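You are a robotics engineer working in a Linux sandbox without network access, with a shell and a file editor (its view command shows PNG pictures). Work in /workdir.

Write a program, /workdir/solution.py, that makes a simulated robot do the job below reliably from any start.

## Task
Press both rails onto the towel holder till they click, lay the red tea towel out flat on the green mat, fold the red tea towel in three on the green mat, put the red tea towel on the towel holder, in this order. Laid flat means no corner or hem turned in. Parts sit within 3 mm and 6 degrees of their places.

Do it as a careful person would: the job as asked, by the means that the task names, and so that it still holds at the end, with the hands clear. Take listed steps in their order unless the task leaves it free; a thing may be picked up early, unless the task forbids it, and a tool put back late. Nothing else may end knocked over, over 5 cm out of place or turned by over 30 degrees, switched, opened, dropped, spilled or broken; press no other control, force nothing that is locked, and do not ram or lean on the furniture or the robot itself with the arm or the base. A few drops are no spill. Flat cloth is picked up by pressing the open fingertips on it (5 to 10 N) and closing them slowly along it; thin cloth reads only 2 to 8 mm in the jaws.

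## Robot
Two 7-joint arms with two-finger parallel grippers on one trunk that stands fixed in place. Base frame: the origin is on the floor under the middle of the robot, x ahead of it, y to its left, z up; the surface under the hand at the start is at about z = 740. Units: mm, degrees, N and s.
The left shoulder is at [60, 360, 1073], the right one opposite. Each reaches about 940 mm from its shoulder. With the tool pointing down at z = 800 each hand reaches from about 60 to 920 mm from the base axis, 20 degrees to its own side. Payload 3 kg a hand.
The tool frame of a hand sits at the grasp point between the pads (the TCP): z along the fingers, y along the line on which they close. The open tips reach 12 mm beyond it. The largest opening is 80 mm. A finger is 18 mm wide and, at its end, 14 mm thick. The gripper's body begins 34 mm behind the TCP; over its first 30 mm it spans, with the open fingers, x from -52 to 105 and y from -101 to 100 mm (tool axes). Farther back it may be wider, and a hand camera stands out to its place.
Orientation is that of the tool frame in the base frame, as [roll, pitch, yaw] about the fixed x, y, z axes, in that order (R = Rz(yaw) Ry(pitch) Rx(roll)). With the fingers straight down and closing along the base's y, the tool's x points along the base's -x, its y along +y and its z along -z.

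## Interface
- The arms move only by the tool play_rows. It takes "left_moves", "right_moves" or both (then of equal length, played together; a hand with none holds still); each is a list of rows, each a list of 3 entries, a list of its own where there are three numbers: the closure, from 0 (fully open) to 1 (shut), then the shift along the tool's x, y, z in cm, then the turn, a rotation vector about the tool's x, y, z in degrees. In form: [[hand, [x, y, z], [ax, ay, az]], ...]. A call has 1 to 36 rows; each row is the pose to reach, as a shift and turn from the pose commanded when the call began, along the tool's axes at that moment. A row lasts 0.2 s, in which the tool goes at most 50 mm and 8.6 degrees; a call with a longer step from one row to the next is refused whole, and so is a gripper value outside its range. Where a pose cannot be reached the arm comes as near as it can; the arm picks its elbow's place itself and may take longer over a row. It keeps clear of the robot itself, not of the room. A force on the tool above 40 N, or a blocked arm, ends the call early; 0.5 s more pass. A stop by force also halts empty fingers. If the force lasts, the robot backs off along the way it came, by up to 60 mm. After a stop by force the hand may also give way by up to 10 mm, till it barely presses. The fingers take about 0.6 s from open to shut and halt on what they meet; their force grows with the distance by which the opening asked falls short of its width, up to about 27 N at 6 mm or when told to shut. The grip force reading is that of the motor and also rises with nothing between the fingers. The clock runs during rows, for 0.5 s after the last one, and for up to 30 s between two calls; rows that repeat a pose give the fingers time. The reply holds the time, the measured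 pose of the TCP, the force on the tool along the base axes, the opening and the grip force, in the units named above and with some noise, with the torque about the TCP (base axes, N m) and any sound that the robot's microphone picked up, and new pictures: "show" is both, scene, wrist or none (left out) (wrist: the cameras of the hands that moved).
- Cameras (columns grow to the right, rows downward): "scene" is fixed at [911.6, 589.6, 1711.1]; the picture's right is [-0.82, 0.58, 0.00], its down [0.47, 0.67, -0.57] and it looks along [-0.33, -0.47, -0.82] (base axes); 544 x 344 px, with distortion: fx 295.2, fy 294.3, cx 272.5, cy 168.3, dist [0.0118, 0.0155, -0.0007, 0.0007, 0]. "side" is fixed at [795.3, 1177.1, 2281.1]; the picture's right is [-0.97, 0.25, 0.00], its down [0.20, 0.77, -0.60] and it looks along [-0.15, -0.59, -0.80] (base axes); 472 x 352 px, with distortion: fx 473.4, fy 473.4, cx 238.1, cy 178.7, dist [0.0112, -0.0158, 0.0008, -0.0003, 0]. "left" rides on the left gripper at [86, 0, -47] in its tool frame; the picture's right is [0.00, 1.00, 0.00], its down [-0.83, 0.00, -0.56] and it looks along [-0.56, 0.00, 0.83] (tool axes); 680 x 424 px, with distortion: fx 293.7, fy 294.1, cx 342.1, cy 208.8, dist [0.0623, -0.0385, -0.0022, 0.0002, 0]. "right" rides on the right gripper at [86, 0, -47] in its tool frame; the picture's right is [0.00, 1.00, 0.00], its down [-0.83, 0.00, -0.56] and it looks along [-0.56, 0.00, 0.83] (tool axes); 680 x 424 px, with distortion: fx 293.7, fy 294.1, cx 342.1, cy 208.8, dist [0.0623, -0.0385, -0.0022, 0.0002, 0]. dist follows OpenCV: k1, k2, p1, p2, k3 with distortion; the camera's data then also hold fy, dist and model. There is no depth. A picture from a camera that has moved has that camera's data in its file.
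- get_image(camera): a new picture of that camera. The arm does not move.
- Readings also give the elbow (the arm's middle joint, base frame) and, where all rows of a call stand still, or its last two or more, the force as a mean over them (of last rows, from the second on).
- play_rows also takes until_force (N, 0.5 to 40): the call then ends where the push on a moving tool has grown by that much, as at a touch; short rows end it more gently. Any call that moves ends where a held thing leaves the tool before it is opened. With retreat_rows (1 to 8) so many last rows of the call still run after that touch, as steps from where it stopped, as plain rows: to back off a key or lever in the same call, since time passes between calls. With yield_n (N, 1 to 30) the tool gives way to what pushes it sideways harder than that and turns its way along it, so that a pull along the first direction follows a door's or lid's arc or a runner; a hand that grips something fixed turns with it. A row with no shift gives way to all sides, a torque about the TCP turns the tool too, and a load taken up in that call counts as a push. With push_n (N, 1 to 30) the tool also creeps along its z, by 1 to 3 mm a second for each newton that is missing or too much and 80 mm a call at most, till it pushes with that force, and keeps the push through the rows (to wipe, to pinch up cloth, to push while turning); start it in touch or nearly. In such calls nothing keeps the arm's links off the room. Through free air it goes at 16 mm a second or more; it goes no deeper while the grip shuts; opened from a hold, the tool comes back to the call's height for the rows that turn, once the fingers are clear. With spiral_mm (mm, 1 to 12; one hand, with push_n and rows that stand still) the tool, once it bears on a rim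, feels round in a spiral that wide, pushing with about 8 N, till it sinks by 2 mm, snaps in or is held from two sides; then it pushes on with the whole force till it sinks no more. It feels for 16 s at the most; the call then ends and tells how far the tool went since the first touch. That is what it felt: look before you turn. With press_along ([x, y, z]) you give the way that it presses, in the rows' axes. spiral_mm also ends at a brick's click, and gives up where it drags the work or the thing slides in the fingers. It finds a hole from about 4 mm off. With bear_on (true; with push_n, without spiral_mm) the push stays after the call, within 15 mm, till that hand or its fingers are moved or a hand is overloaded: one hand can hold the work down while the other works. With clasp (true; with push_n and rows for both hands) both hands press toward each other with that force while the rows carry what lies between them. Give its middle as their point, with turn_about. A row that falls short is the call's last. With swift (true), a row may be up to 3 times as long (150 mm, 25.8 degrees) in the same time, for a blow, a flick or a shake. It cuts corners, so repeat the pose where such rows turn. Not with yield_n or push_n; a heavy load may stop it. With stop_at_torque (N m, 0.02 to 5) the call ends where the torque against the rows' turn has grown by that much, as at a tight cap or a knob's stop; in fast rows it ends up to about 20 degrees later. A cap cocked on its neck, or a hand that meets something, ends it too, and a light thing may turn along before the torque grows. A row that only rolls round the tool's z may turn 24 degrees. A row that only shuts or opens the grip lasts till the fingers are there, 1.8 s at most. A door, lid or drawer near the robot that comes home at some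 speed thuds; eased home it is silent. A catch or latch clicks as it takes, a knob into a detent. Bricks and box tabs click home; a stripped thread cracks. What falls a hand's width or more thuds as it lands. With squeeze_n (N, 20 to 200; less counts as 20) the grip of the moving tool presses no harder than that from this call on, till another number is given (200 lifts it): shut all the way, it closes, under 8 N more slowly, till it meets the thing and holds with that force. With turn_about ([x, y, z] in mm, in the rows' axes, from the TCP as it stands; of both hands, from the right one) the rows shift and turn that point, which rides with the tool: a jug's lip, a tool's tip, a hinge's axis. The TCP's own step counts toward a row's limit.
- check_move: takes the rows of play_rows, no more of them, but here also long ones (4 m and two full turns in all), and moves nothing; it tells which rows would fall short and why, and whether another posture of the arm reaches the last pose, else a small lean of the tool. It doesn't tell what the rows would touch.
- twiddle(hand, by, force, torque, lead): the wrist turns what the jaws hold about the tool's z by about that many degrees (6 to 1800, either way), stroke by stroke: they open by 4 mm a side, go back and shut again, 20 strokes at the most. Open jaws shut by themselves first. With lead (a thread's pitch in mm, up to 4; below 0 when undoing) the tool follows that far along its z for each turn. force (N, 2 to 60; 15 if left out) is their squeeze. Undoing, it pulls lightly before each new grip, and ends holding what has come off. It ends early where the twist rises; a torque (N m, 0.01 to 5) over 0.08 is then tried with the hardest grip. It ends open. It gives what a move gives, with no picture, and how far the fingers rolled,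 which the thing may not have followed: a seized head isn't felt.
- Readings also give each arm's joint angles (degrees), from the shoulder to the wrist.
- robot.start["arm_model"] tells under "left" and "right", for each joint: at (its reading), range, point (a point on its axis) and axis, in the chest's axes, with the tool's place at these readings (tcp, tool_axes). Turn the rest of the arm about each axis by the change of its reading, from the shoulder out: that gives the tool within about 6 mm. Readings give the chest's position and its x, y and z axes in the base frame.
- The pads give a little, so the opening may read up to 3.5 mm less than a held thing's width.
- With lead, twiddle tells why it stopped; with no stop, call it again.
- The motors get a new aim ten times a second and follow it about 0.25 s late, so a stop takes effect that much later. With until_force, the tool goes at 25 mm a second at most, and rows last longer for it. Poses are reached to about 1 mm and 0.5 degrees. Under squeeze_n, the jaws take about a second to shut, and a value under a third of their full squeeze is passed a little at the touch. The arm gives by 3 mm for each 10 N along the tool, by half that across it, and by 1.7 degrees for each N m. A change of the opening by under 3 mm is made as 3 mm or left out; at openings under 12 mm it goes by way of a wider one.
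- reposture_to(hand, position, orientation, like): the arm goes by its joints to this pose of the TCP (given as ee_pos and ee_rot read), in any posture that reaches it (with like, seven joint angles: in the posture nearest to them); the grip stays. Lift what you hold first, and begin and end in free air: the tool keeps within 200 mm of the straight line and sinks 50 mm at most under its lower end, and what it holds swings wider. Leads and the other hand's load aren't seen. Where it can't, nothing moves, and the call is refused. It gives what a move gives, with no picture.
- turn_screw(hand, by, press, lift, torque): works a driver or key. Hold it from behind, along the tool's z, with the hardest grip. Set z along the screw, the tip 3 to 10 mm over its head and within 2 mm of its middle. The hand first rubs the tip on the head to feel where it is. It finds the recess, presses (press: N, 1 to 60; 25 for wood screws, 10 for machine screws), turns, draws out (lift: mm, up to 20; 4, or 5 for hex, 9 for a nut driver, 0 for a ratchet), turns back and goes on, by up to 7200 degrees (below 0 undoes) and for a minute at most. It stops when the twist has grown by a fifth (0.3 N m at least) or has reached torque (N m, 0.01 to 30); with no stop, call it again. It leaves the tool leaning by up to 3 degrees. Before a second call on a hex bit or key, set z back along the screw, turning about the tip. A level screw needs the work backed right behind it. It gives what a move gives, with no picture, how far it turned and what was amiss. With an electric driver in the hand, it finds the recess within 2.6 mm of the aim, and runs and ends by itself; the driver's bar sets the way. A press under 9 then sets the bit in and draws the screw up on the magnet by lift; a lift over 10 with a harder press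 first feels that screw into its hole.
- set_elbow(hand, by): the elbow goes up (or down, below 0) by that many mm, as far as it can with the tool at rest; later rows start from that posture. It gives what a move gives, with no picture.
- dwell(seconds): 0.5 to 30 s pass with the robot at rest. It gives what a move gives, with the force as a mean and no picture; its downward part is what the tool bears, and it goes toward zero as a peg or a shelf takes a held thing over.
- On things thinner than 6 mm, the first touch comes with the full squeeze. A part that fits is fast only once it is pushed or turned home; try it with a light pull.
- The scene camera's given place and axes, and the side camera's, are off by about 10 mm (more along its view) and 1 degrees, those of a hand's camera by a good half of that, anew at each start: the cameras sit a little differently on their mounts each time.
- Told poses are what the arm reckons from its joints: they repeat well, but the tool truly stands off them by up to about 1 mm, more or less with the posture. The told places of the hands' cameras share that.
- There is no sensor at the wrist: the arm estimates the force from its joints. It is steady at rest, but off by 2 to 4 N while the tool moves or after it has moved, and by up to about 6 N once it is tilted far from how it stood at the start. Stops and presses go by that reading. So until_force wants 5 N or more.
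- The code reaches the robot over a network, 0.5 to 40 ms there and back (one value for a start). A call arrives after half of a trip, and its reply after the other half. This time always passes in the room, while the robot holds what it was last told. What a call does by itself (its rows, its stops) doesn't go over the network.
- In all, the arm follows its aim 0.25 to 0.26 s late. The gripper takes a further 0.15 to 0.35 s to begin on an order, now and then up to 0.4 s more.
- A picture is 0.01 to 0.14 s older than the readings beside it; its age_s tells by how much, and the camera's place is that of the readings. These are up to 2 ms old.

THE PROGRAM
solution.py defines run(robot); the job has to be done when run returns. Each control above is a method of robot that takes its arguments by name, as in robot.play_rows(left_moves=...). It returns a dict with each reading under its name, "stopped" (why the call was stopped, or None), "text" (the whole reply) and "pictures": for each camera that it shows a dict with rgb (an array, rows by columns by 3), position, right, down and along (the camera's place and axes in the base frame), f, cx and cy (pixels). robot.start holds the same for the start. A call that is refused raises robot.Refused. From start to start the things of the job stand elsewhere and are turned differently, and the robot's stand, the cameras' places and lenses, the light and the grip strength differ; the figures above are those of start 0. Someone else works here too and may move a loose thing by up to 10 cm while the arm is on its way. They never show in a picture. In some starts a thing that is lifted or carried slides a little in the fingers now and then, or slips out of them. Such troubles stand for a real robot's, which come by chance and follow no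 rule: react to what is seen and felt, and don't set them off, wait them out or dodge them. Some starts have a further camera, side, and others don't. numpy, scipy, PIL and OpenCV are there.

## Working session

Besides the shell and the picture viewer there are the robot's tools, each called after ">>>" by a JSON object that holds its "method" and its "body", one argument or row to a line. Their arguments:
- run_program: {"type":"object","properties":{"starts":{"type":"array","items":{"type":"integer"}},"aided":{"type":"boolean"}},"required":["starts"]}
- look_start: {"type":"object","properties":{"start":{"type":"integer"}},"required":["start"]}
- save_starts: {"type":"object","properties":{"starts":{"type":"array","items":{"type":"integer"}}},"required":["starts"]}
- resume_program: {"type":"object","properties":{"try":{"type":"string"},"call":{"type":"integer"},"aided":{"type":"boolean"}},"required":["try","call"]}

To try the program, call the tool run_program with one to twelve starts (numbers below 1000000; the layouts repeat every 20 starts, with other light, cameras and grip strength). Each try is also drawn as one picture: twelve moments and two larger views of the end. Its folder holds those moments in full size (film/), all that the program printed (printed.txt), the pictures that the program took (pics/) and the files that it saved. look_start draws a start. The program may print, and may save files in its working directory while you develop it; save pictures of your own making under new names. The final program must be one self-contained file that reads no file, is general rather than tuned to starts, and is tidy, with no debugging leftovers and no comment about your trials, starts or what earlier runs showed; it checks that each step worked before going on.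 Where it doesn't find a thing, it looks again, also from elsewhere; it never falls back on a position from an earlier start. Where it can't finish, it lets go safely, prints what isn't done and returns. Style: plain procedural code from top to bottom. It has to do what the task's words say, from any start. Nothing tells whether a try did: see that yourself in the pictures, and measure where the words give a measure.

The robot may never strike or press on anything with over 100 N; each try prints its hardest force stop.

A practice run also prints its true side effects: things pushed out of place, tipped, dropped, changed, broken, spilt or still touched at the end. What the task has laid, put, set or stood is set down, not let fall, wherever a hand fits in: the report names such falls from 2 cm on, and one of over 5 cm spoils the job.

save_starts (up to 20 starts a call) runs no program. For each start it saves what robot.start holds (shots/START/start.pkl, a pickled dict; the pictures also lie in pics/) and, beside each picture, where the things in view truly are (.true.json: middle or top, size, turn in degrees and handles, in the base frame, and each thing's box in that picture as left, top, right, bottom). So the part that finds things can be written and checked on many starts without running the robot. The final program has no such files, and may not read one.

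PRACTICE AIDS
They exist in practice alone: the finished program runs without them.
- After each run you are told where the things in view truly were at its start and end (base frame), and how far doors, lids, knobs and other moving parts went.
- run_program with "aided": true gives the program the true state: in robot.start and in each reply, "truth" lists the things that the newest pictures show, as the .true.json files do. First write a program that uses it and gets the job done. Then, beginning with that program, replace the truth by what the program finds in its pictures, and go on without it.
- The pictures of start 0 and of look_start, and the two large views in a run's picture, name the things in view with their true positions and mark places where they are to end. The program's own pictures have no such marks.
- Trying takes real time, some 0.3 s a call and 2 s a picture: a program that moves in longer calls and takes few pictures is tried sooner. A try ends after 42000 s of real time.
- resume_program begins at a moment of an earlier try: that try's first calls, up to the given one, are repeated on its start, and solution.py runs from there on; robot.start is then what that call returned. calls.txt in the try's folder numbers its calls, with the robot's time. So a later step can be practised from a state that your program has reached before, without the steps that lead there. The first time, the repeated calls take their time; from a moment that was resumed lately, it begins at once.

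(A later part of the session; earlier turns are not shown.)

```bash
cd /workdir && cat src/50_cloth_vision.py
```

```text
# ---------------------------------------------------------------- seeing the towel

def spot_towel(view, z=TABLE + 2):
    """The towel from above: its patch, its rim and the run of its stripes."""
    middle = state['mat']['xy']
    grid = plan_grid(middle + [-212, -660], middle + [480, 640], 1.5)
    level = levels(view, grid, z)
    red = cv2.morphologyEx((level < RED).astype(np.uint8), cv2.MORPH_OPEN, disc(3))
    patches = blobs(cv2.morphologyEx(red, cv2.MORPH_CLOSE, disc(13)), 2500)
    if not patches:
        return None
    mask = patches[0]
    blue = np.nan_to_num(plan(view, 'logs', grid, z)[..., 2])
    core = cv2.erode(red, disc(5)).astype(np.float32)
    red_blue = cv2.blur(blue * core, (31, 31)) / np.maximum(cv2.blur(core, (31, 31)), 1e-3)
    white = (blue > red_blue + 1.0) & (level < 0.25)
    mask = mask | (white & (cv2.dilate(mask.astype(np.uint8), disc(11)) > 0))
    mask = cv2.morphologyEx(mask.astype(np.uint8), cv2.MORPH_CLOSE, disc(5))
    contour = max(cv2.findContours(mask, cv2.RETR_EXTERNAL, cv2.CHAIN_APPROX_NONE)[0], key=len)
    mask = cv2.fillPoly(np.zeros_like(mask), [contour], 1)
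    rim = grid[contour[:, 0, 1], contour[:, 0, 0]]
    run = np.r_[0, np.cumsum(np.linalg.norm(np.diff(rim, axis=0), axis=1))]
    rim = np.stack([np.interp(np.arange(0, run[-1], 2.0), run, rim[:, k]) for k in (0, 1)], 1)
    slope = np.gradient(smooth(np.nan_to_num(level)))
    points = grid[mask > 0]
    return {'grid': grid, 'mask': mask, 'rim': rim, 'points': points, 'xy': points.mean(0),
            'opened': len(points) * 1.5 ** 2 / (LONG * SHORT), 'level': level,
            'stripes': -(slope[0] + 1j * slope[1]) ** 2 * cv2.erode(mask, disc(7)),
            'cut_off': np.isnan(level[cv2.dilate(mask, disc(7)) > 0]).sum() > 20}


def cells_of(towel, points):
    cells = np.rint((points - towel['grid'][0, 0]) / 1.5).astype(int)
    return (np.clip(cells[..., 0], 0, towel['mask'].shape[0] - 1), np.clip(cells[..., 1], 0, towel['mask'].shape[1] - 1))


def stripe_run(towel, xy, radius):
    """Heading of the stripes round a place, and how well they agree on it (0 to 1)."""
    near = towel['points'][np.linalg.norm(towel['points'] - xy, axis=1) < radius]
    votes = towel['stripes'][cells_of(towel, near)]
    return np.degrees(np.angle(votes.sum())) / 2, abs(votes.sum()) / (np.abs(votes).sum() + 1e-9)


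def true_corners(towel):
    """Corners of the rim where one hem runs with the stripes and the other across them."""
    rim = towel['rim']
    back, ahead = np.roll(rim, 18, 0) - rim, np.roll(rim, -18, 0) - rim
    sharpness = np.sum(back * ahead, 1) / (np.linalg.norm(back, axis=1) * np.linalg.norm(ahead, axis=1) + 1e-9)
    corners = []
    for k in np.argsort(-sharpness):
        if sharpness[k] < -0.5:
            break
        around = np.roll(rim, 26 - k, 0)[:53]
        if sharpness[k] < np.roll(sharpness, 10 - k)[:21].max():
            continue
        middles = [around[:22].mean(0), around[31:].mean(0)]
        sides = [np.linalg.eigh(np.cov(part.T))[1][:, 1] for part in (around[:22], around[31:])]
        sides = [side * np.sign(side @ (middle - rim[k])) for side, middle in zip(sides, middles)]
        if abs(sides[0] @ sides[1]) > 0.5:
            continue
        xy = middles[0] + sides[0] * np.linalg.solve(np.c_[sides[0], -sides[1]], middles[1] - middles[0])[0]
        inside = xy + 28 * (sides[0] + sides[1])
        if not towel['mask'][cells_of(towel, inside)] or np.linalg.norm(xy - rim[k]) > 9:
            continue
        beyond = xy + np.array([20 * sides[0] - 6 * sides[1], 20 * sides[1] - 6 * sides[0]])
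        if np.isnan(towel['level'][cells_of(towel, beyond)]).any():
            continue
        stripes, agreement = stripe_run(towel, inside, 30)
        long, short = sorted(sides, key=lambda side: -abs(side @ way(stripes)))
        misfit = abs(nearest_turn(heading(long) - stripes, 0)) + abs(nearest_turn(heading(short) - stripes - 90, 0))
        if misfit < 30 and agreement > 0.55:
            inward = way(heading(long) + 90)
            corners.append({'xy': xy, 'long': long, 'inward': inward * np.sign(inward @ short), 'misfit': misfit})
    return corners


def outline_box(towel):
    """Middle, length, width and heading of the smallest rectangle round the towel."""
    middle, size, angle = cv2.minAreaRect(towel['rim'].astype(np.float32))
    return np.array(middle), max(size), min(size), angle + 90 * (size[1] > size[0])


def off_mat(towel):
    """By how much the towel stands out over the mat's edge."""
    mat = state['mat']
    local = (towel['rim'] - mat['xy']) @ np.array([way(mat['yaw']), way(mat['yaw'] + 90)]).T
    return (np.abs(local) - mat['size'][:2] / 2).max()


def lies_flat(towel):
    _, length, breadth, _ = outline_box(towel)
    return (len(true_corners(towel)) == 4 and towel['opened'] > 0.9
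            and towel['opened'] * LONG * SHORT > 0.9 * length * breadth and off_mat(towel) < 2)


def lies_folded(towel):
    _, length, breadth, _ = outline_box(towel)
    return (SHORT - 22 < length < SHORT + 22 and LONG / 3 - 18 < breadth < LONG / 3 + 25
            and towel['opened'] * LONG * SHORT > 0.85 * length * breadth)


def on_holder(towel):
    return np.all(np.abs(on_board(towel['rim'])).max(0) < [BOARD[0] / 2 + 12, SEAT])


def look_at_towel(robot, xy, hand='left', z=TABLE + 2):
    """The whole towel, seen from above its middle; it is sought all over the table if need be."""
    elsewhere = [state['mat']['xy'] + [0, y] for y in (0, 330, -330)]
    towel = None
    for _ in range(5):
        towel = spot_towel(look(robot, hand, xy, 0, 470), z)
        if towel and np.linalg.norm(towel['xy'] - xy) < (45 if towel['cut_off'] else 110):
            break
        if not towel and not elsewhere:
            break
        xy = towel['xy'] if towel else elsewhere.pop(0)
        hand = 'left' if xy[1] > -130 else 'right'
    return towel


def clear_of_holder(xy, yaw):
    """Whether a hand that pinches there keeps its fingers off the board and its body off the rails."""
    board = state['board']
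    local = (np.reshape(xy, (-1, 2)) - board['xy']) @ np.array([way(board['yaw']), way(board['yaw'] + 90)]).T
    clear = np.all(np.abs(local) < [105, 45], 1) | np.any(np.abs(local) > np.array(BOARD[:2]) / 2 + 48, 1)
    for rail in state['rails']:
        for along in np.linspace(-BAR[0] / 2, BAR[0] / 2, 9):
            offset = rail['xy'] + along * way(rail['yaw']) - np.reshape(xy, (-1, 2))
            clear &= (np.abs(offset @ way(yaw) + 26) > 90) | (np.abs(offset @ way(yaw + 90)) > 113)
    return clear


def pinch_poses(spots):
    """For each hand the pose with its fingertips on the cloth at (xy, yaw), and by how much reach and room fall short."""
    options = {}
    for hand, (xy, yaw) in spots.items():
        touch = at(xy, surface(xy) + 15)
        options[hand] = [(touch - 12 * at(axes[:2, 2], 0), axes) for _, axes in pitchings(hand, touch, yaw)]
    return easiest(options)


def pinch_spot(towel, hand, wanted, yaw, freedom, turn_cost):
    """The place and yaw nearest to the wanted ones at which both open fingertips land on cloth."""
    near = towel['points'][np.linalg.norm(towel['points'] - wanted, axis=1) < 130][::3]
    best = None
    for turn in np.arange(-freedom, freedom + 1, 15):
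        tips = np.array([a * way(yaw + turn) + b * way(yaw + turn + 90) for a in (-7, 7) for b in (-37, -31, 0, 31, 37)])
        fits = towel['mask'][cells_of(towel, near[:, None] + tips)].all(1) & clear_of_holder(near, yaw + turn)
        costs = np.where(fits, np.linalg.norm(near - wanted, axis=1) + turn_cost * abs(turn), np.inf)
        if fits.any() and (best is None or costs.min() < best[0]):
            spot = near[costs.argmin()], yaw + turn
            if pinch_poses({hand: spot})[1] < 13:
                best = costs.min(), spot


def rough_corners(towel):
    """The four outermost points of a towel that lies nearly open, described like true corners."""
    axes = np.array([way(outline_box(towel)[3] + turn) for turn in (0, 90)])
    return [{'xy': towel['rim'][np.argmax(towel['rim'] @ (signs @ axes))],
             'long': -signs[0] * axes[0], 'inward': -signs[1] * axes[1]} for signs in QUARTERS]


def hems_of(towel):
    """The hems that run from a corner for most of their length, each with its two ends."""
    corners, hems = true_corners(towel), []
    for corner in corners or (rough_corners(towel) if towel['opened'] > 0.66 else []):
        for length, along_hem, across_hem in ((LONG, 'long', 'inward'), (SHORT, 'inward', 'long')):
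            offsets = towel['points'] - corner['xy']
            along, off = offsets @ corner[along_hem], np.abs(offsets @ corner[across_hem])
            reach = along - 0.5 * off - 1.2 * np.maximum(off - 0.08 * along, 0)
            end = towel['points'][np.argmax(np.where(along < length + 12, reach, -np.inf))]
            run, span = unit(end - corner['xy']), np.linalg.norm(end - corner['xy'])
            if not 0.6 * length < span < length + 25 or run @ corner[along_hem] < 0.88:
                continue
            inward = way(heading(run) + 90) * np.sign(way(heading(run) + 90) @ corner[across_hem])
            beside = corner['xy'] + np.linspace(0.15, 0.85, 15)[:, None] * span * run - 32 * inward
            mates = [other for other in corners if np.linalg.norm(other['xy'] - end) < 35
                     and other[along_hem] @ run < -0.8 and other[across_hem] @ inward > 0.7]
            other = mates[0] if mates else {'xy': end, along_hem: -run, across_hem: inward}
            hems.append({'ends': [corner, other], 'length': length, 'span': span, 'inward': inward,
                         'clean': bool(mates), 'exposed': 1 - towel['mask'][cells_of(towel, beside)].mean()})
    return hems


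def hem_grips(towel, hem):
    """How hard it is to take the hem, and for each hand a pinch along the stripes at one end; None if it can't be done.

    A grip's `turn` is the hand's yaw once the hem runs along y, and `away` leads from the corner into the cloth.
    """
    choices = []
    for ends in (hem['ends'], hem['ends'][::-1]):
        yaw = nearest_turn(heading(ends[0]['xy'] - ends[1]['xy']) - 90, 0, 360)
        grips = {}
        for hand, end, side in zip(HANDS, ends, (-1, 1)):
            turn = side * (90 if hem['length'] == SHORT else 180 * (side * yaw < -45))
            square = nearest_turn(heading(end['long']) + 90, yaw + turn)
            wanted = end['xy'] + 42 * end['long'] + 10 * end['inward']
            spot = abs(yaw) < 125 and pinch_spot(towel, hand, wanted, square, 30, 0.6)
            if spot:
                grips[hand] = {'spot': spot, 'turn': turn + spot[1] - square, 'astray': np.linalg.norm(spot[0] - wanted),
                               'away': way(nearest_turn(spot[1] + 90, heading(end['long'])))}
        if len(grips) == 2:
            miss = pinch_poses({hand: grip['spot'] for hand, grip in grips.items()})[1]
            if miss < 25 and np.linalg.norm(grips['left']['spot'][0] - grips['right']['spot'][0]) > 0.55 * hem['length']:
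                choices.append((miss + 0.05 * abs(yaw) + 0.3 * sum(grip['astray'] for grip in grips.values()), grips))
    return min(choices, key=lambda choice: choice[0]) if choices else None


def choose_hem(towel, last_held, long_lays):
    """The hem most likely to open the towel when it hangs from it, with its grips; None if there is none."""
    hems = []
    for hem in hems_of(towel):
        merit = 200 * min(hem['span'] / hem['length'], 0.97) + 30 * hem['clean'] + 40 * hem['exposed']
        if last_held is not None:
            merit += 0.1 * min(np.linalg.norm((hem['ends'][0]['xy'] + hem['ends'][1]['xy']) / 2 - last_held), SHORT)
        if hem['length'] == LONG:
            merit += 70 - 30 * long_lays if towel['opened'] > 0.66 or hem['clean'] and hem['span'] > 0.85 * LONG else -70
        hems.append((merit, hem))
    for merit, hem in sorted(hems, key=lambda item: -item[0]):
        taken = merit > 150 and hem_grips(towel, hem)
        if taken:
            return dict(hem, grips=taken[1])
    return None
```

```bash
cd /workdir && cat src/60_cloth.py src/90_run.py
```

```text
# ---------------------------------------------------------------- handling the towel

def pinch(robot, spots, slides=None, opening=60):
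    """Presses the open fingertips on the cloth at (xy, yaw), slides them if asked, and shuts them along it."""
    poses, _ = pinch_poses(spots)
    farthest = max(touch[0] for touch, _ in poses.values())
    above = {hand: (touch + [0, 0, 45 if touch[0] < farthest - 100 else 95], axes, opening)
             for hand, (touch, axes) in poses.items()}
    if not (go(robot, **above) if len(above) == 2 else go_alone(robot, *next(iter(above.items())))):
        return False
    if not travel(robot, **{hand: [(touch + [0, 0, rise], axes) for rise in (24, 8, 0)] for hand, (touch, axes) in poses.items()}):
        return False
    rows = {}
    for hand in spots:
        position, axes = pose(hand)
        slide = at(slides[hand], 0) if slides else np.zeros(3)
        rows[hand] = [(position + s * slide, axes, width) for s, width in
                      ((0, opening), (0, opening), (0.5, opening), (1, opening), (1, 0), (1, 0))]
    play(robot, rows, push_n=8)
    travel(robot, rest=1, **{hand: [(pose(hand)[0] + [0, 0, 12], pose(hand)[1])] for hand in spots})
    return all(holds(hand) for hand in spots)


def lift_off(robot, hands):
    """Takes the fingertips off the cloth, slowly at first so that it doesn't spring."""
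    here = {hand: pose(hand) + (state['opening'][hand],) for hand in hands}
    play(robot, {hand: [(position + [0, 0, rise], axes, opening) for rise in (1.5, 3, 5, 12, 40, 80)]
                 for hand, (position, axes, opening) in here.items()})


def smooth_out(robot, outward, opening=62):
    """Opens the pinches with the fingertips pressed on the cloth, so that the outer ones draw the pleats out."""
    rows = {}
    for hand, toward in outward.items():
        position, axes = pose(hand)
        slide = (opening / 2 + 6) * at(way(nearest_turn(yaw_of(axes) + 90, heading(toward))), 0)
        rows[hand] = [(position + s * slide, axes, width * opening) for s, width in
                      ((0, 0), (0, 0.25), (0.25, 0.5), (0.5, 0.75), (0.75, 1), (1, 1), (1, 1), (1, 1))]
    play(robot, rows, push_n=5)
    lift_off(robot, outward)


def put_down(robot):
    """Lowers to the table whatever cloth is still held, clear of the holder, and opens both hands."""
    for hand in HANDS:
        position, axes = pose(hand)
        if holds(hand) and position[2] > surface(position[:2]) + 45:
            xy = np.array([position[0], max(position[1], state['mat']['xy'][1] - 130)])
            low = at(xy, TABLE + 28)
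            travel(robot, **{hand: [(at(xy, position[2]), axes), pitched(hand, low, yaw_of(axes))]})
    shut = [hand for hand in HANDS if state['opening'][hand] == 0]
    if shut:
        let_go(robot, shut, 60)


def grip_tip(robot, hand, towel, toward):
    """Pinches the part of the towel that stands out farthest that way."""
    for attempt in range(3):
        tip = towel['points'][np.argmax(towel['points'] @ toward)]
        inward = unit(towel['points'][np.linalg.norm(towel['points'] - tip, axis=1) < 60].mean(0) - tip)
        spot = pinch_spot(towel, hand, tip + (10 + 25 * attempt) * inward, easy_yaw(hand, tip) / 2, 75, 0.08)
        if not spot:
            break
        if pinch(robot, {hand: spot}, opening=60 + 6 * attempt):
            return True
        let_go(robot, [hand], 60)
        towel = spot_towel(look(robot, hand, tip + 60 * inward, 0, 400))
        if not towel:
            break
    return False


def hang_and_trail(robot, hand):
    """Lets the towel hang from one hand, then lays it in a band along the mat; returns where the band begins."""
    middle = state['mat']['xy']
    side = 1 if hand == 'left' else -1
    begin = np.array([np.clip(middle[0] - 40, 430, 540), middle[1] / 2 - 50 if hand == 'left' else 170])
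    position, axes = pose(hand)
    high, low = at(begin, 1275), at(begin + [0, side * (510 if hand == 'left' else 290)], 780)
    lifted = at(position, 1050) + 0.3 * at(begin - position[:2], 0)
    if not travel(robot, rest=3, **{hand: [(position + [0, 0, 60], axes), leaning(hand, lifted, 0),
                                           leaning(hand, high, 0)]}) or not holds(hand):
        return None
    travel(robot, **{hand: [(low, down(0))]})
    return begin if holds(hand) else None


def carry_both(robot, turns, places, **options):
    """Takes both hands through (middle, z, half their distance, yaw), each turned by its own angle from that yaw."""
    route = []
    for middle, z, half, yaw in places:
        tilted = pitchings if z < 800 else leanings
        route.append(easiest({hand: tilted(hand, at(middle + side * half * way(yaw + 90), z), yaw + turns[hand])
                              for hand, side in zip(HANDS, (1, -1))})[0])
    return travel(robot, **options, **{hand: [poses[hand] for poses in route] for hand in HANDS})


def between_hands():
    """The middle between the hands, half their distance, and the way they face."""
    left, right = pose('left')[0][:2], pose('right')[0][:2]
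    return (left + right) / 2, np.linalg.norm(left - right) / 2, nearest_turn(heading(left - right) - 90, 0, 360)


def hang(robot, turns, place, top, widest):
    """Lifts what both hands hold till it hangs free over a place and draws it taut; half its width, or None if it slipped."""
    middle, half, yaw = between_hands()
    half = min(half, widest - 15)
    lifted = carry_both(robot, turns, [(middle + s * (place - middle), z, half, yaw * turned) for s, z, turned in
                                       ((0.1, 830, 0.8), (0.45, (top + 860) / 2, 0.4), (0.85, top + 15, 0), (1, top, 0))],
                        step=40, rest=1)
    if not lifted or not all(holds(hand) for hand in HANDS):
        return None
    slack = carry_both(robot, turns, [(place, top, widest, 0)], step=5, until_force=5)
    return between_hands()[1] - (0 if slack else 3) if all(holds(hand) for hand in HANDS) else None


def hang_and_lay(robot, turns, widest, hanging, end, onward):
    """Lets the towel hang from both hands, and lays it along x till they are at `end`; False if it slipped."""
    begin = np.array([np.clip(end[0] - onward * (hanging + 70), 270, 850), end[1]])
    half = hang(robot, turns, begin, TABLE + hanging + 50, widest)
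    if not half:
        return False
    laid = carry_both(robot, turns, [
        (begin + [onward * 8, 0], TABLE + hanging + 28, half, 0), (end - [onward * 45, 0], TABLE + 37, half, 0),
        (end - [onward * 12, 0], TABLE + 26, half - 1, 0), (end, TABLE + 15, half - 4, 0)], step=35)
    return laid and all(holds(hand) for hand in HANDS)


def shake_out(robot, towel, attempt):
    """Hangs the towel by a tip, so that a corner comes lowest, then lays it stretched between those two."""
    middle = state['mat']['xy']
    hand = 'left' if towel['xy'][1] > middle[1] - 120 else 'right'
    outward = towel['rim'] - towel['xy']
    merit = np.linalg.norm(outward, axis=1) + 0.3 * outward @ way(90 + 130 * attempt * (hand == 'left'))
    for corner in true_corners(towel):
        merit += 80 * (np.linalg.norm(towel['rim'] - corner['xy'], axis=1) < 15)
    merit -= 500 * np.array([spare_reach(hand, at(xy, TABLE + 14), down(0, -15)) < 0 for xy in towel['rim']])
    if not grip_tip(robot, hand, towel, unit(outward[np.argmax(merit)])):
        return
    at_hem = hand == 'left' and gap(hand) < 3.8 and attempt % 2 == 0
    begin = hang_and_trail(robot, hand)
    if begin is not None and not at_hem:
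        put_down(robot)
        towel = hand == 'left' and look_at_towel(robot, begin + [0, 230])
        begin = hang_and_trail(robot, 'left') if towel and grip_tip(robot, 'left', towel, way(-90)) else None
    if begin is None:
        return
    towel = spot_towel(look(robot, 'right', begin + [0, 90], 0, 400))
    if towel and grip_tip(robot, 'right', towel, way(-90)):
        turns = {'left': 0, 'right': yaw_of(pose('right')[1]) - between_hands()[2]}
        hang_and_lay(robot, turns, 250, 280, np.array([max(middle[0] + 130, 660), middle[1] + 80]), 1)


def lay_by_hem(robot, hem):
    """Takes a hem near both ends and lays the towel out from it, on the mat if it is a long one; returns its place."""
    grips, middle = hem['grips'], state['mat']['xy']
    if not pinch(robot, {hand: grip['spot'] for hand, grip in grips.items()},
                 {hand: 28 * grip['away'] for hand, grip in grips.items()}):
        return None
    onward = -np.sign(hem['inward'] @ way(between_hands()[2]))
    if hem['length'] == LONG:
        widest, hanging = 180, 270
        end = middle + [onward * (SHORT / 2 - 20) + np.clip((520 - middle[0]) / 8, -10, 10), 4 if hem['clean'] else 15]
        outward = {'left': way(90), 'right': way(-90)}
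    else:
        widest, hanging = 140, 385
        end = np.array([750 if onward > 0 else max(middle[0] - 150, 380), middle[1] / 2 + 30])
        outward = {hand: onward * way(0) for hand in HANDS}
    if not hang_and_lay(robot, {hand: grip['turn'] for hand, grip in grips.items()}, widest, hanging, end, onward):
        return None
    smooth_out(robot, outward)
    return end


def spread_towel(robot, xy):
    """Works the towel till it lies flat on the mat; returns how it lies then."""
    last_held, shakes, long_lays, lays = None, 0, 0, 0
    for _ in range(14):
        towel = look_at_towel(robot, xy)
        if not towel or lies_flat(towel):
            return towel
        lays = 0 if towel['opened'] > 0.66 else lays
        hem = choose_hem(towel, last_held, long_lays) if lays < 3 else None
        if hem:
            last_held, lays = lay_by_hem(robot, hem), lays + 1
            long_lays = long_lays + 1 if hem['length'] == LONG else 0
        else:
            shake_out(robot, towel, shakes)
            last_held, shakes, long_lays, lays = None, shakes + 1, 0, 0
        put_down(robot)
        xy = state['mat']['xy'] + [20, 40]
    return None


def fold_grips(towel):
    """Pinches at both long hems, a third of the way along them; their `away` leads to the longer part."""
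    corners = [corner['xy'] for corner in true_corners(towel)]
    corners.sort(key=lambda xy: xy[0])
    hems = [sorted(corners[:2], key=lambda xy: xy[1]), sorted(corners[2:], key=lambda xy: xy[1])]
    across = unit(sum(hems[1]) - sum(hems[0]))
    choices = []
    for order in (1, -1):
        ends = []
        for (first, last), side in zip((hem[::order] for hem in hems), (1, -1)):
            along = unit(last - first)
            ends.append({'xy': (2 * first + last) / 3 - 42 * along, 'long': along, 'inward': side * across})
        choices.append(hem_grips(towel, {'ends': ends, 'length': SHORT}))
    return min(filter(None, choices), key=lambda choice: choice[0], default=(0, None))[1]


def fold_towel(robot, towel):
    """Lifts the towel at a third of its length, lays its long end on the mat and the two other thirds back over that."""
    grips = fold_grips(towel)
    if not grips or not pinch(robot, {hand: grip['spot'] for hand, grip in grips.items()}):
        return False
    turns = {hand: grip['turn'] for hand, grip in grips.items()}
    onward = -np.sign(grips['left']['away'] @ way(between_hands()[2])) * way(0)
    middle = state['mat']['xy']
    hem = middle + [np.clip(520 - middle[0], -50, 50), 80] - LONG / 6 * onward
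    half = hang(robot, turns, hem - 25 * onward, TABLE + 320, 140)
    if not half or not carry_both(robot, turns, [(hem + along * onward, TABLE + height, half, 0) for along, height in FOLDING],
                                  step=20) or not all(holds(hand) for hand in HANDS):
        return False
    here = {hand: pose(hand) for hand in HANDS}
    play(robot, {hand: [(position + at(-onward * shift, rise), axes, 30) for shift, rise in
                        ((0, 0), (13, 1), (26, 2), (38, 3), (47, 20), (47, 60))]
                 for hand, (position, axes) in here.items()})
    return True


def carry_plan(towel):
    """Where and at which yaw to pinch an end of the folded towel, and the way and yaw for laying it on the holder."""
    middle, length, _, angle = outline_box(towel)
    board, plans = state['board'], []
    for lead in (angle, angle + 180):
        for onward in (board['yaw'], board['yaw'] + 180):
            for flip in (0, 180):
                grip = middle + (length / 2 - 12) * way(lead)
                begin, end = (board['xy'] + s * way(onward) for s in (-190, SHORT / 2 - 12))
                yaws = [nearest_turn(course + flip, easy_yaw('right', xy), 360) for course, xy in ((lead, grip), (onward, end))]
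                strain = max(abs(yaw - easy_yaw('right', xy)) for yaw, xy in zip(yaws, (grip, end)))
                spare = min(spare_reach('right', at(xy, z), down(0)) for xy, z in ((grip, TABLE + 20), (end, BOARD_TOP + 20)))
                room = min(begin[1], end[1]) - state['mat']['xy'][1] + TABLE_END - 100
                plans.append((3 * min(spare, 10) + 3 * min(room, 0) - max(strain, 90) - 0.05 * abs(yaws[1] - yaws[0]),
                              (grip, yaws[0], way(onward), yaws[1])))
    return max(plans, key=lambda item: item[0])[1]


def carry_stack(robot, towel):
    """Lifts the folded towel by one end and draws it onto the holder between the rails; False if it slipped."""
    grip, yaw, onward, last_yaw = carry_plan(towel)
    if not pinch(robot, {'right': (grip, yaw)}, opening=68):
        return False
    middle, end = towel['xy'], state['board']['xy'] + (SHORT / 2 - 12) * onward
    top, begin = BAR_HEIGHT + SHORT + 25, end - (SHORT + 35) * onward
    route = [(at((grip + middle) / 2, TABLE + 130), yaw), (at(middle, top), yaw),
             (at((middle + begin) / 2, top), (yaw + last_yaw) / 2), (at(begin, top), last_yaw)]
    travel(robot, step=30, rest=4, right=[leaning('right', place, turn) for place, turn in route])
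    if not holds('right'):
        return False
    route = [at(begin + 8 * onward, BOARD_TOP + SHORT + 5), at(end - 45 * onward, BOARD_TOP + 45),
             at(end - 12 * onward, BOARD_TOP + 32), at(end, BOARD_TOP + 21)]
    travel(robot, step=25, right=[pitched('right', place, last_yaw) for place in route])
    if not holds('right'):
        return False
    play(robot, {'right': [pose('right') + (width,) for width in (0, 0, 40, 80, 80)]}, push_n=4)
    lift_off(robot, ['right'])
    return True


# ---------------------------------------------------------------- the job

def stow_towel(robot, towel, home):
    """Slides the holder back beside the folded towel and lays that on it; True once it is seen lying there."""
    beside = np.array([home['xy'][0], min(home['xy'][1], towel['rim'][:, 1].min() - 200)])
    if not slide_holder(robot, beside, home['yaw']):
        return False
    for _ in range(3):
        towel = look_at_towel(robot, towel['xy'])
        if not towel or not lies_folded(towel):
            return False
        carried = carry_stack(robot, towel)
        put_down(robot)
        if carried:
            look_at_holder(robot)
            towel = look_at_towel(robot, state['board']['xy'], 'right', BOARD_TOP + 6)
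            if not towel or lies_folded(towel) and on_holder(towel):
                return bool(towel)
    return False


def do_job(robot):
    """Goes through the steps in their order; returns what is left undone, or None."""
    if not survey(robot):
        return 'the mat or the holder was not found, so nothing was begun'
    if not mount_rails(robot):
        return 'the rails are not both clicked on; the towel was not begun'
    home = dict(state['board'])
    if not clear_mat(robot):
        return 'the holder could not be slid clear of the mat; the towel was not begun'
    undone, xy = 'the towel is not folded in three and on the holder', state['mat']['xy'] + [0, MAT[1] / 2]
    for _ in range(4):
        towel = spread_towel(robot, xy)
        if not towel:
            undone = 'the towel is not laid flat, folded or on the holder'
            break
        folded = fold_towel(robot, towel)
        put_down(robot)
        xy = state['mat']['xy']
        towel = folded and look_at_towel(robot, xy + [0, 60])
        if towel and lies_folded(towel) and off_mat(towel) < 2:
            if stow_towel(robot, towel, home):
                undone = None
                break
            clear_mat(robot)
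    if np.linalg.norm(state['board']['xy'] - home['xy']) > 30 and not slide_holder(robot, home['xy'], home['yaw']):
        return (undone + '; ' if undone else '') + 'the holder is not back in its place'
    return undone


def run(robot):
    state.update(readings=robot.start, opening={hand: 80 for hand in HANDS}, clicks=0, tints={},
                 mount={hand: np.zeros(6) for hand in HANDS})
    try:
        undone = do_job(robot)
    except robot.Refused as refusal:
        undone = f'the job broke off at a refused move ({refusal})'
    put_down(robot)
    go(robot, **{hand: parked(hand) for hand in HANDS})
    print(f'Not done: {undone}.' if undone else 'Done: both rails clicked on, the towel folded in three and on the holder.')
```

```bash
cd /workdir && ls runs | tail -40 && cat dev/hooks.py && cat dev/towels.py && cat dev/mk.py && cat dev/short.sh && cat dev/off.py
```

```text
012_start19
012_start2
012_start3
012_start4
012_start5
012_start6
012_start7
012_start8
012_start9
013_start0
013_start1
013_start14
013_start19
013_start2
013_start3
013_start4
013_start5
013_start6
013_start7
013_start8
013_start9
014_start14
015_start14
016_start14
017_start14
018_start14
019_start5
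020_start20
020_start21
020_start22
020_start23
020_start24
020_start25
020_start26
020_start27
020_start30
020_start33
020_start35
020_start38
021_start14


# ======== development hooks (not part of the final program)
import pickle as _pk, time as _tm, functools as _ft, traceback as _tb
_D = {'n': 0, 'depth': 0, 't0': _tm.time()}
def _fmt(x, d=0):
    if isinstance(x, np.ndarray): return str(np.round(x, 1).tolist()) if x.size < 8 else '<a>'
    if isinstance(x, (float, np.floating)): return ('%.2f' if abs(x) < 2 else '%.1f') % x
    if isinstance(x, dict): return '{' + ' '.join('%s:%s' % (k, _fmt(v, d + 1)) for k, v in x.items() if k not in ('grid', 'mask', 'rim', 'points', 'level', 'stripes', 'size', 'edge', 'swell', 'ends')) + '}'
    if isinstance(x, (list, tuple)): return '(' + ' '.join(_fmt(v, d + 1) for v in x) + ')'
    return str(x) if isinstance(x, (str, int, bool, np.bool_, type(None), np.integer)) else ''
def _log(*a):
    with open('log.txt', 'a') as f: f.write('%6.1f %4d ' % (state.get('readings', {}).get('time_s', 0), _tm.time() - _D['t0']) + '  ' * _D['depth'] + ' '.join(map(str, a)) + '\n')
def _trace(name):
    fn = globals()[name]
    @_ft.wraps(fn)
    def w(*a, **k):
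        _log('>', name, _fmt(a[1:])[:170]); _D['depth'] += 1
        try: r = fn(*a, **k)
        finally: _D['depth'] -= 1
        _log('<', name, _fmt(r)[:260], 'w', gap('left'), gap('right')); return r
    globals()[name] = w
for _n in TRACE:
    if _n in globals(): _trace(_n)
_play = play
def play(robot, rows, **o):
    r = _play(robot, rows, **o); R = state['readings']; _D['calls'] = _D.get('calls', 0) + 1
    odd = [l[:150] for l in R['text'].splitlines() if l.startswith('heard') or 'short' in l or 'reach' in l]
    miss = max(np.linalg.norm(pose(h)[0] - p[-1][0]) for h, p in rows.items())
    if odd or R['stopped'] or miss > 5 or 'push_n' in o:
        _log('! call', _D['calls'], o, *['%s %s F%s w%s' % (h[0], _fmt(pose(h)[0]), _fmt(np.array(R[h + '_contact_force'])), gap(h)) for h in rows], 'miss %.0f' % miss, (R['stopped'] or '')[:90], odd)
    return r
def photo(robot, hand):
    r = robot.get_image(camera=hand); pic = r['pictures'][hand]; _D['n'] += 1; _D['calls'] = _D.get('calls', 0) + 1
    keep = {k: v for k, v in state.items() if k != 'readings'}
    _pk.dump(dict(pic=pic, hand=hand, pose=pose(hand), gap=gap(hand), truth=r.get('truth'), state=keep), open('v%02d.pkl' % _D['n'], 'wb'))
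    T = [t for t in r.get('truth') or [] if t['name'] == 'red tea towel']
    _log('photo', 'v%02d' % _D['n'], hand, 'call', _D['calls'], *([T[0].get('lies_open'), np.array(T[0].get('own_corners', [])).astype(int).tolist()] if T else []))
    return make_view(pic, hand, *pose(hand), gap(hand))
_run = run
def run(robot):
    _D['t0'] = _tm.time()
    try: _run(robot)
    except Exception: _log(_tb.format_exc()); print(_tb.format_exc()[-400:])
def peek(robot, tag, cam='scene'):
    r = robot.get_image(camera=cam); _D['calls'] = _D.get('calls', 0) + 1; _D['p'] = _D.get('p', 0) + 1
    cv2.imwrite('p%02d.png' % _D['p'], r['pictures'][cam]['rgb'][..., ::-1])
    T = [t for t in r.get('truth') or [] if t['name'] == 'red tea towel']
    _log('peek p%02d' % _D['p'], tag, 'call', _D['calls'], 'w', gap('left'), gap('right'), *([T[0].get('lies_open'), np.array(T[0].get('own_corners', [])).astype(int).tolist()] if T else []))
class Late(Exception): pass
LIMIT = globals().get('LIMIT', 5400)
_play2 = play
def play(robot, rows, **o):
    if _tm.time() - _D['t0'] > LIMIT: raise Late()
    return _play2(robot, rows, **o)
_raise = raise_elbow
def raise_elbow(robot, hand):
    before = state['readings']; _raise(robot, hand)
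    if state['readings'] is not before:
        _D['calls'] = _D.get('calls', 0) + 1
        _log('! elbow', hand, _fmt(pose(hand)[0]), before[hand + '_elbow'], state['readings'][hand + '_elbow'])
# towels.py run [first] [count] [cols]: plan views of every towel photo
import sys; A=sys.argv[1:]
exec(open('/workdir/dev/off.py').read())
def planrgb(v, lo, hi, step):
    g = plan_grid(lo, hi, step); v['f32'] = np.asarray(v['rgb'], np.float32)
    im = np.nan_to_num(plan(v, 'f32', g, TABLE + 2))[::-1, ::-1, ::-1]
    return np.ascontiguousarray(np.clip(im * 1.25, 0, 255).astype(np.uint8))
def cell(run, n, step=2.7):
    v = V(run, n); m = state['mat']['xy']; lo, hi = m + [-240, -330], m + [260, 480]
    im = planrgb(v, lo, hi, step); px = lambda p: (int((hi[1] - p[1]) / step), int((hi[0] - p[0]) / step))
    tw = T(v, 'red tea towel') if v['truth'] else []
    if tw:
        for k, c in enumerate(tw[0]['own_corners']): cv2.putText(im, str(k), (px(c)[0] - 4, px(c)[1] + 4), 0, .45, (255, 255, 0), 1)
    cv2.putText(im, f"{run.split('start')[1]}:{n} {tw[0]['lies_open'] if tw else ''}", (3, 14), 0, .5, (0, 255, 255), 1)
    return im
if __name__ == '__main__':
    ims = []
    for run in A[0].split(','):
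        L = open(f'/workdir/runs/{run}/log.txt').read(); L = L[max(L.find('look_at_towel'), 0):]
        ns = [int(x) for x in re.findall(r'photo v(\d+)', L)]
        a = int(A[1]) if len(A) > 1 else 0; c = int(A[2]) if len(A) > 2 else 99
        ims += [cell(run, n) for n in ns[a:a + c]]
    grid_of(ims, int(A[3]) if len(A) > 3 else 5)
# mk.py run vNN body.py : builds a dev solution.py that resumes with the state saved at that photo
import sys, pickle, base64, subprocess, re
run, n, body = sys.argv[1:4]
d = pickle.load(open(f'/workdir/runs/{run}/v{int(n):02d}.pkl', 'rb'))
src = f'''
import pickle, base64
def run(robot):
    state.update(pickle.loads(base64.b64decode({base64.b64encode(pickle.dumps(d['state'])).decode()!r})))
    state['readings'] = robot.start
    _D['calls'] = {int(re.search(r'photo v%02d \w+ call (\d+)' % int(n), open(f'/workdir/runs/{run}/log.txt').read()).group(1))}
    trial(robot)
''' + open(body).read()
open('/tmp/resume_run.py', 'w').write(src)
subprocess.run(['/workdir/build.sh', 'dev', '/tmp/resume_run.py'])
print(re.search(r'photo v%02d \w+ call (\d+)' % int(n), open(f'/workdir/runs/{run}/log.txt').read()).group(0))
#!/bin/bash
# short.sh run from-pattern count
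awk -v p="$2" 'f||$0~p{f=1;print}' runs/$1/log.txt | grep -v -E "(> set_down|< set_down|> look_at|> take_bar|< look_at_towel|> lies_flat|< lies_flat False|> choose_hem|< pinch True|> smooth_out|< smooth_out)" | sed -E 's/stopped in row . \((right|left) hand\): the force on the tool changed by as much as was asked; the//; s/\{xy:[^}]*opened:([0-9.]+)[^}]*\}/T\1/; s/ \[\[.*\]\]$//; s/out of reach, approached as far as the arm can/OOR/; s/  +/ /g' | cut -c1-${4:-210} | head -${3:-60}
import pickle, glob, time, sys, os, re
exec(''.join(open(f).read() for f in sorted(glob.glob('/workdir/src/[1-8]*.py'))))
np.set_printoptions(precision=1, suppress=True)
def V(run, n, keep=False):
    d = pickle.load(open(f'/workdir/runs/{run}/v{n:02d}.pkl', 'rb'))
    if not keep: state.update(d['state'])
    v = make_view(d['pic'], d['hand'], *d['pose'], d['gap']); v['truth'] = d['truth']; v['pose'] = d['pose']; return v
def T(v, name): return [x for x in v['truth'] if x['name'] == name]
def grid_of(ims, cols, w=None):
    if w: ims = [cv2.resize(i, (w, int(w * ims[0].shape[0] / ims[0].shape[1])), interpolation=cv2.INTER_AREA) for i in ims]
    while len(ims) % cols: ims.append(ims[0] * 0)
    cv2.imwrite('/tmp/a.png', np.vstack([np.hstack(ims[i:i + cols]) for i in range(0, len(ims), cols)]))
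def shown(v, tag=''):
    im = np.array(v['rgb'][..., ::-1]); im[np.isnan(v['tint'])] //= 2; cv2.putText(im, tag, (4, 24), 0, .9, (0, 255, 255), 2); return im
```

```bash
cd /workdir && cat dev/peeks.py; cat dev/fake.py; ls dev; ls runs/020_start22 | head -20; cat /tmp/body.py
```

```text
# peeks.py run cols width [crop l t r b]: peeks and photos in time order
import sys, glob, os, cv2, pickle, numpy as np
A=sys.argv; fs=sorted(glob.glob(f'/workdir/runs/{A[1]}/p[0-9]*.png')+glob.glob(f'/workdir/runs/{A[1]}/v[0-9]*.pkl'))
order=[w for l in open(f'/workdir/runs/{A[1]}/log.txt') for w in l.split() if len(w)==3 and w[0] in 'pv' and w[1:].isdigit()]
w=int(A[3]); ims=[]
for n in order:
    if n[0]=='p':
        im=cv2.imread(f'/workdir/runs/{A[1]}/{n}.png')
        if len(A)>4 and im.shape[1]!=680: l,t,r,b=map(int,A[4:8]); im=im[t:b,l:r]
    else: im=pickle.load(open(f'/workdir/runs/{A[1]}/{n}.pkl','rb'))['pic']['rgb'][:330,75:605,::-1]
    im=cv2.resize(im,(w,int(w*.63)),interpolation=cv2.INTER_CUBIC); cv2.putText(im,n,(3,16),0,.55,(0,255,255),1); ims.append(im)
c=int(A[2])
while len(ims)%c: ims.append(ims[0]*0)
cv2.imwrite('/tmp/a.png',np.vstack([np.hstack(ims[i:i+c]) for i in range(0,len(ims),c)]))
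exec(open('/workdir/dev/off.py').read())
REC=[]
def setpose(h,p,a,w):
    state['readings'][h+'_ee_pos']=list(p); state['readings'][h+'_ee_rot']=Rotation.from_matrix(a).as_euler('xyz',degrees=True); state['readings'][h+'_width']=max(w,3); state['opening'][h]=w
def play(robot, rows, **o):
    n=len(next(iter(rows.values()))); g=[]; sp=[]; j7=[]
    for k in range(n):
        for h in rows: setpose(h,*rows[h][k])
        g.append(arm_gap(*[arm_balls(h,*pose(h)) for h in HANDS])); sp.append(min(spare_reach(h,*pose(h)) for h in rows))
    REC.append((n,round(min(g)),round(min(sp)))); return True
def raise_elbow(*a): pass
def fake_start(xy):
    state['readings']={}; REC.clear(); setpose('left',*viewpoint('left',xy,0,470)); setpose('right',*parked('right'))
def shifted(t,d):
    t=dict(t)
    for k in ('grid','rim','points','xy'): t[k]=t[k]+d
    return t
after.py
base.py
cam.py
choose.py
fake.py
hooks.py
mk.py
mont.py
mont2.py
off.py
peeks.py
short.sh
src_013
towels.py
calls.txt
film
film.png
log.txt
pics
printed.txt
solution.py
v01.pkl
v02.pkl
v03.pkl
v04.pkl
v05.pkl
v06.pkl
v07.pkl
v08.pkl
v09.pkl
v10.pkl
v11.pkl
v12.pkl
v13.pkl
def xpinch(robot, hand, xy, yaw, opening, push=8, tilt=0, slide=(0, 0), rows=1):
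    axes = down(yaw, 0, tilt); touch = at(xy, TABLE + 17 + abs(tilt) * 0.7)
    go_alone(robot, hand, (touch + [0, 0, 45], axes, opening))
    travel(robot, **{hand: [(touch + [0, 0, 8], axes), (touch, axes)]})
    p, _ = pose(hand); s = at(slide, 0)
    if rows == 1: R = [(p, axes, opening)] * 4 + [(p, axes, 0)] * 2
    else: R = [(p, axes, opening)] * 4 + [(p + s * k / rows, axes, opening * (1 - k / rows)) for k in range(1, rows + 1)] + [(p + s, axes, 0)] * 2
    play(robot, {hand: R}, push_n=push)
def trial(robot):
    import os
    k = (int(os.path.basename(os.getcwd())[:3]) - 21) % 4
    towel = look_at_towel(robot, np.array([594., -19]), 'right')
    c, L, W, a = outline_box(towel); a = nearest_turn(a, -90); u = way(a)
    _log('box', c, L, W, a, 'variant', k)
    if k == 0: xpinch(robot, 'right', c + (L / 2 - 50) * u, a + 90, 72)
    if k == 1: xpinch(robot, 'right', c + (L / 2 - 32) * u, a + 90, 78, tilt=2.5, slide=-39 * u, rows=6)
    if k == 2: xpinch(robot, 'right', c + (L / 2 - 14) * u, a + 180, 80, push=18)
    if k == 3: xpinch(robot, 'right', c + (L / 2 - 50) * u, a + 90, 72, push=18)
    p, axes = pose('right')
    eye = Rotation.from_euler('z', -100, degrees=True).as_matrix() @ down(0, -25)
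    travel(robot, step=25, rest=1, right=[(p + [0, 0, 15], axes), (p + at(-40 * u, 120), axes)])
    peek(robot, 'lifted'); peek(robot, 'lifted', 'right')
    travel(robot, step=30, rest=2, right=[(p + at(-120 * u, 280), axes)])
    peek(robot, 'hanging')
```

```bash
cd /workdir && python3 dev/towels.py 020_start20,020_start21,020_start22,020_start23 0 12 6 && cp /tmp/a.png /tmp/a1.png && python3 dev/towels.py 020_start24,020_start25,020_start27,020_start30,020_start33,020_start38 0 12 6 && cp /tmp/a.png /tmp/a2.png; python3 -c "
from PIL import Image
print(Image.open('/tmp/a1.png').size, Image.open('/tmp/a2.png').size)"
```

```text
(1800, 1488) (1800, 2232)
```

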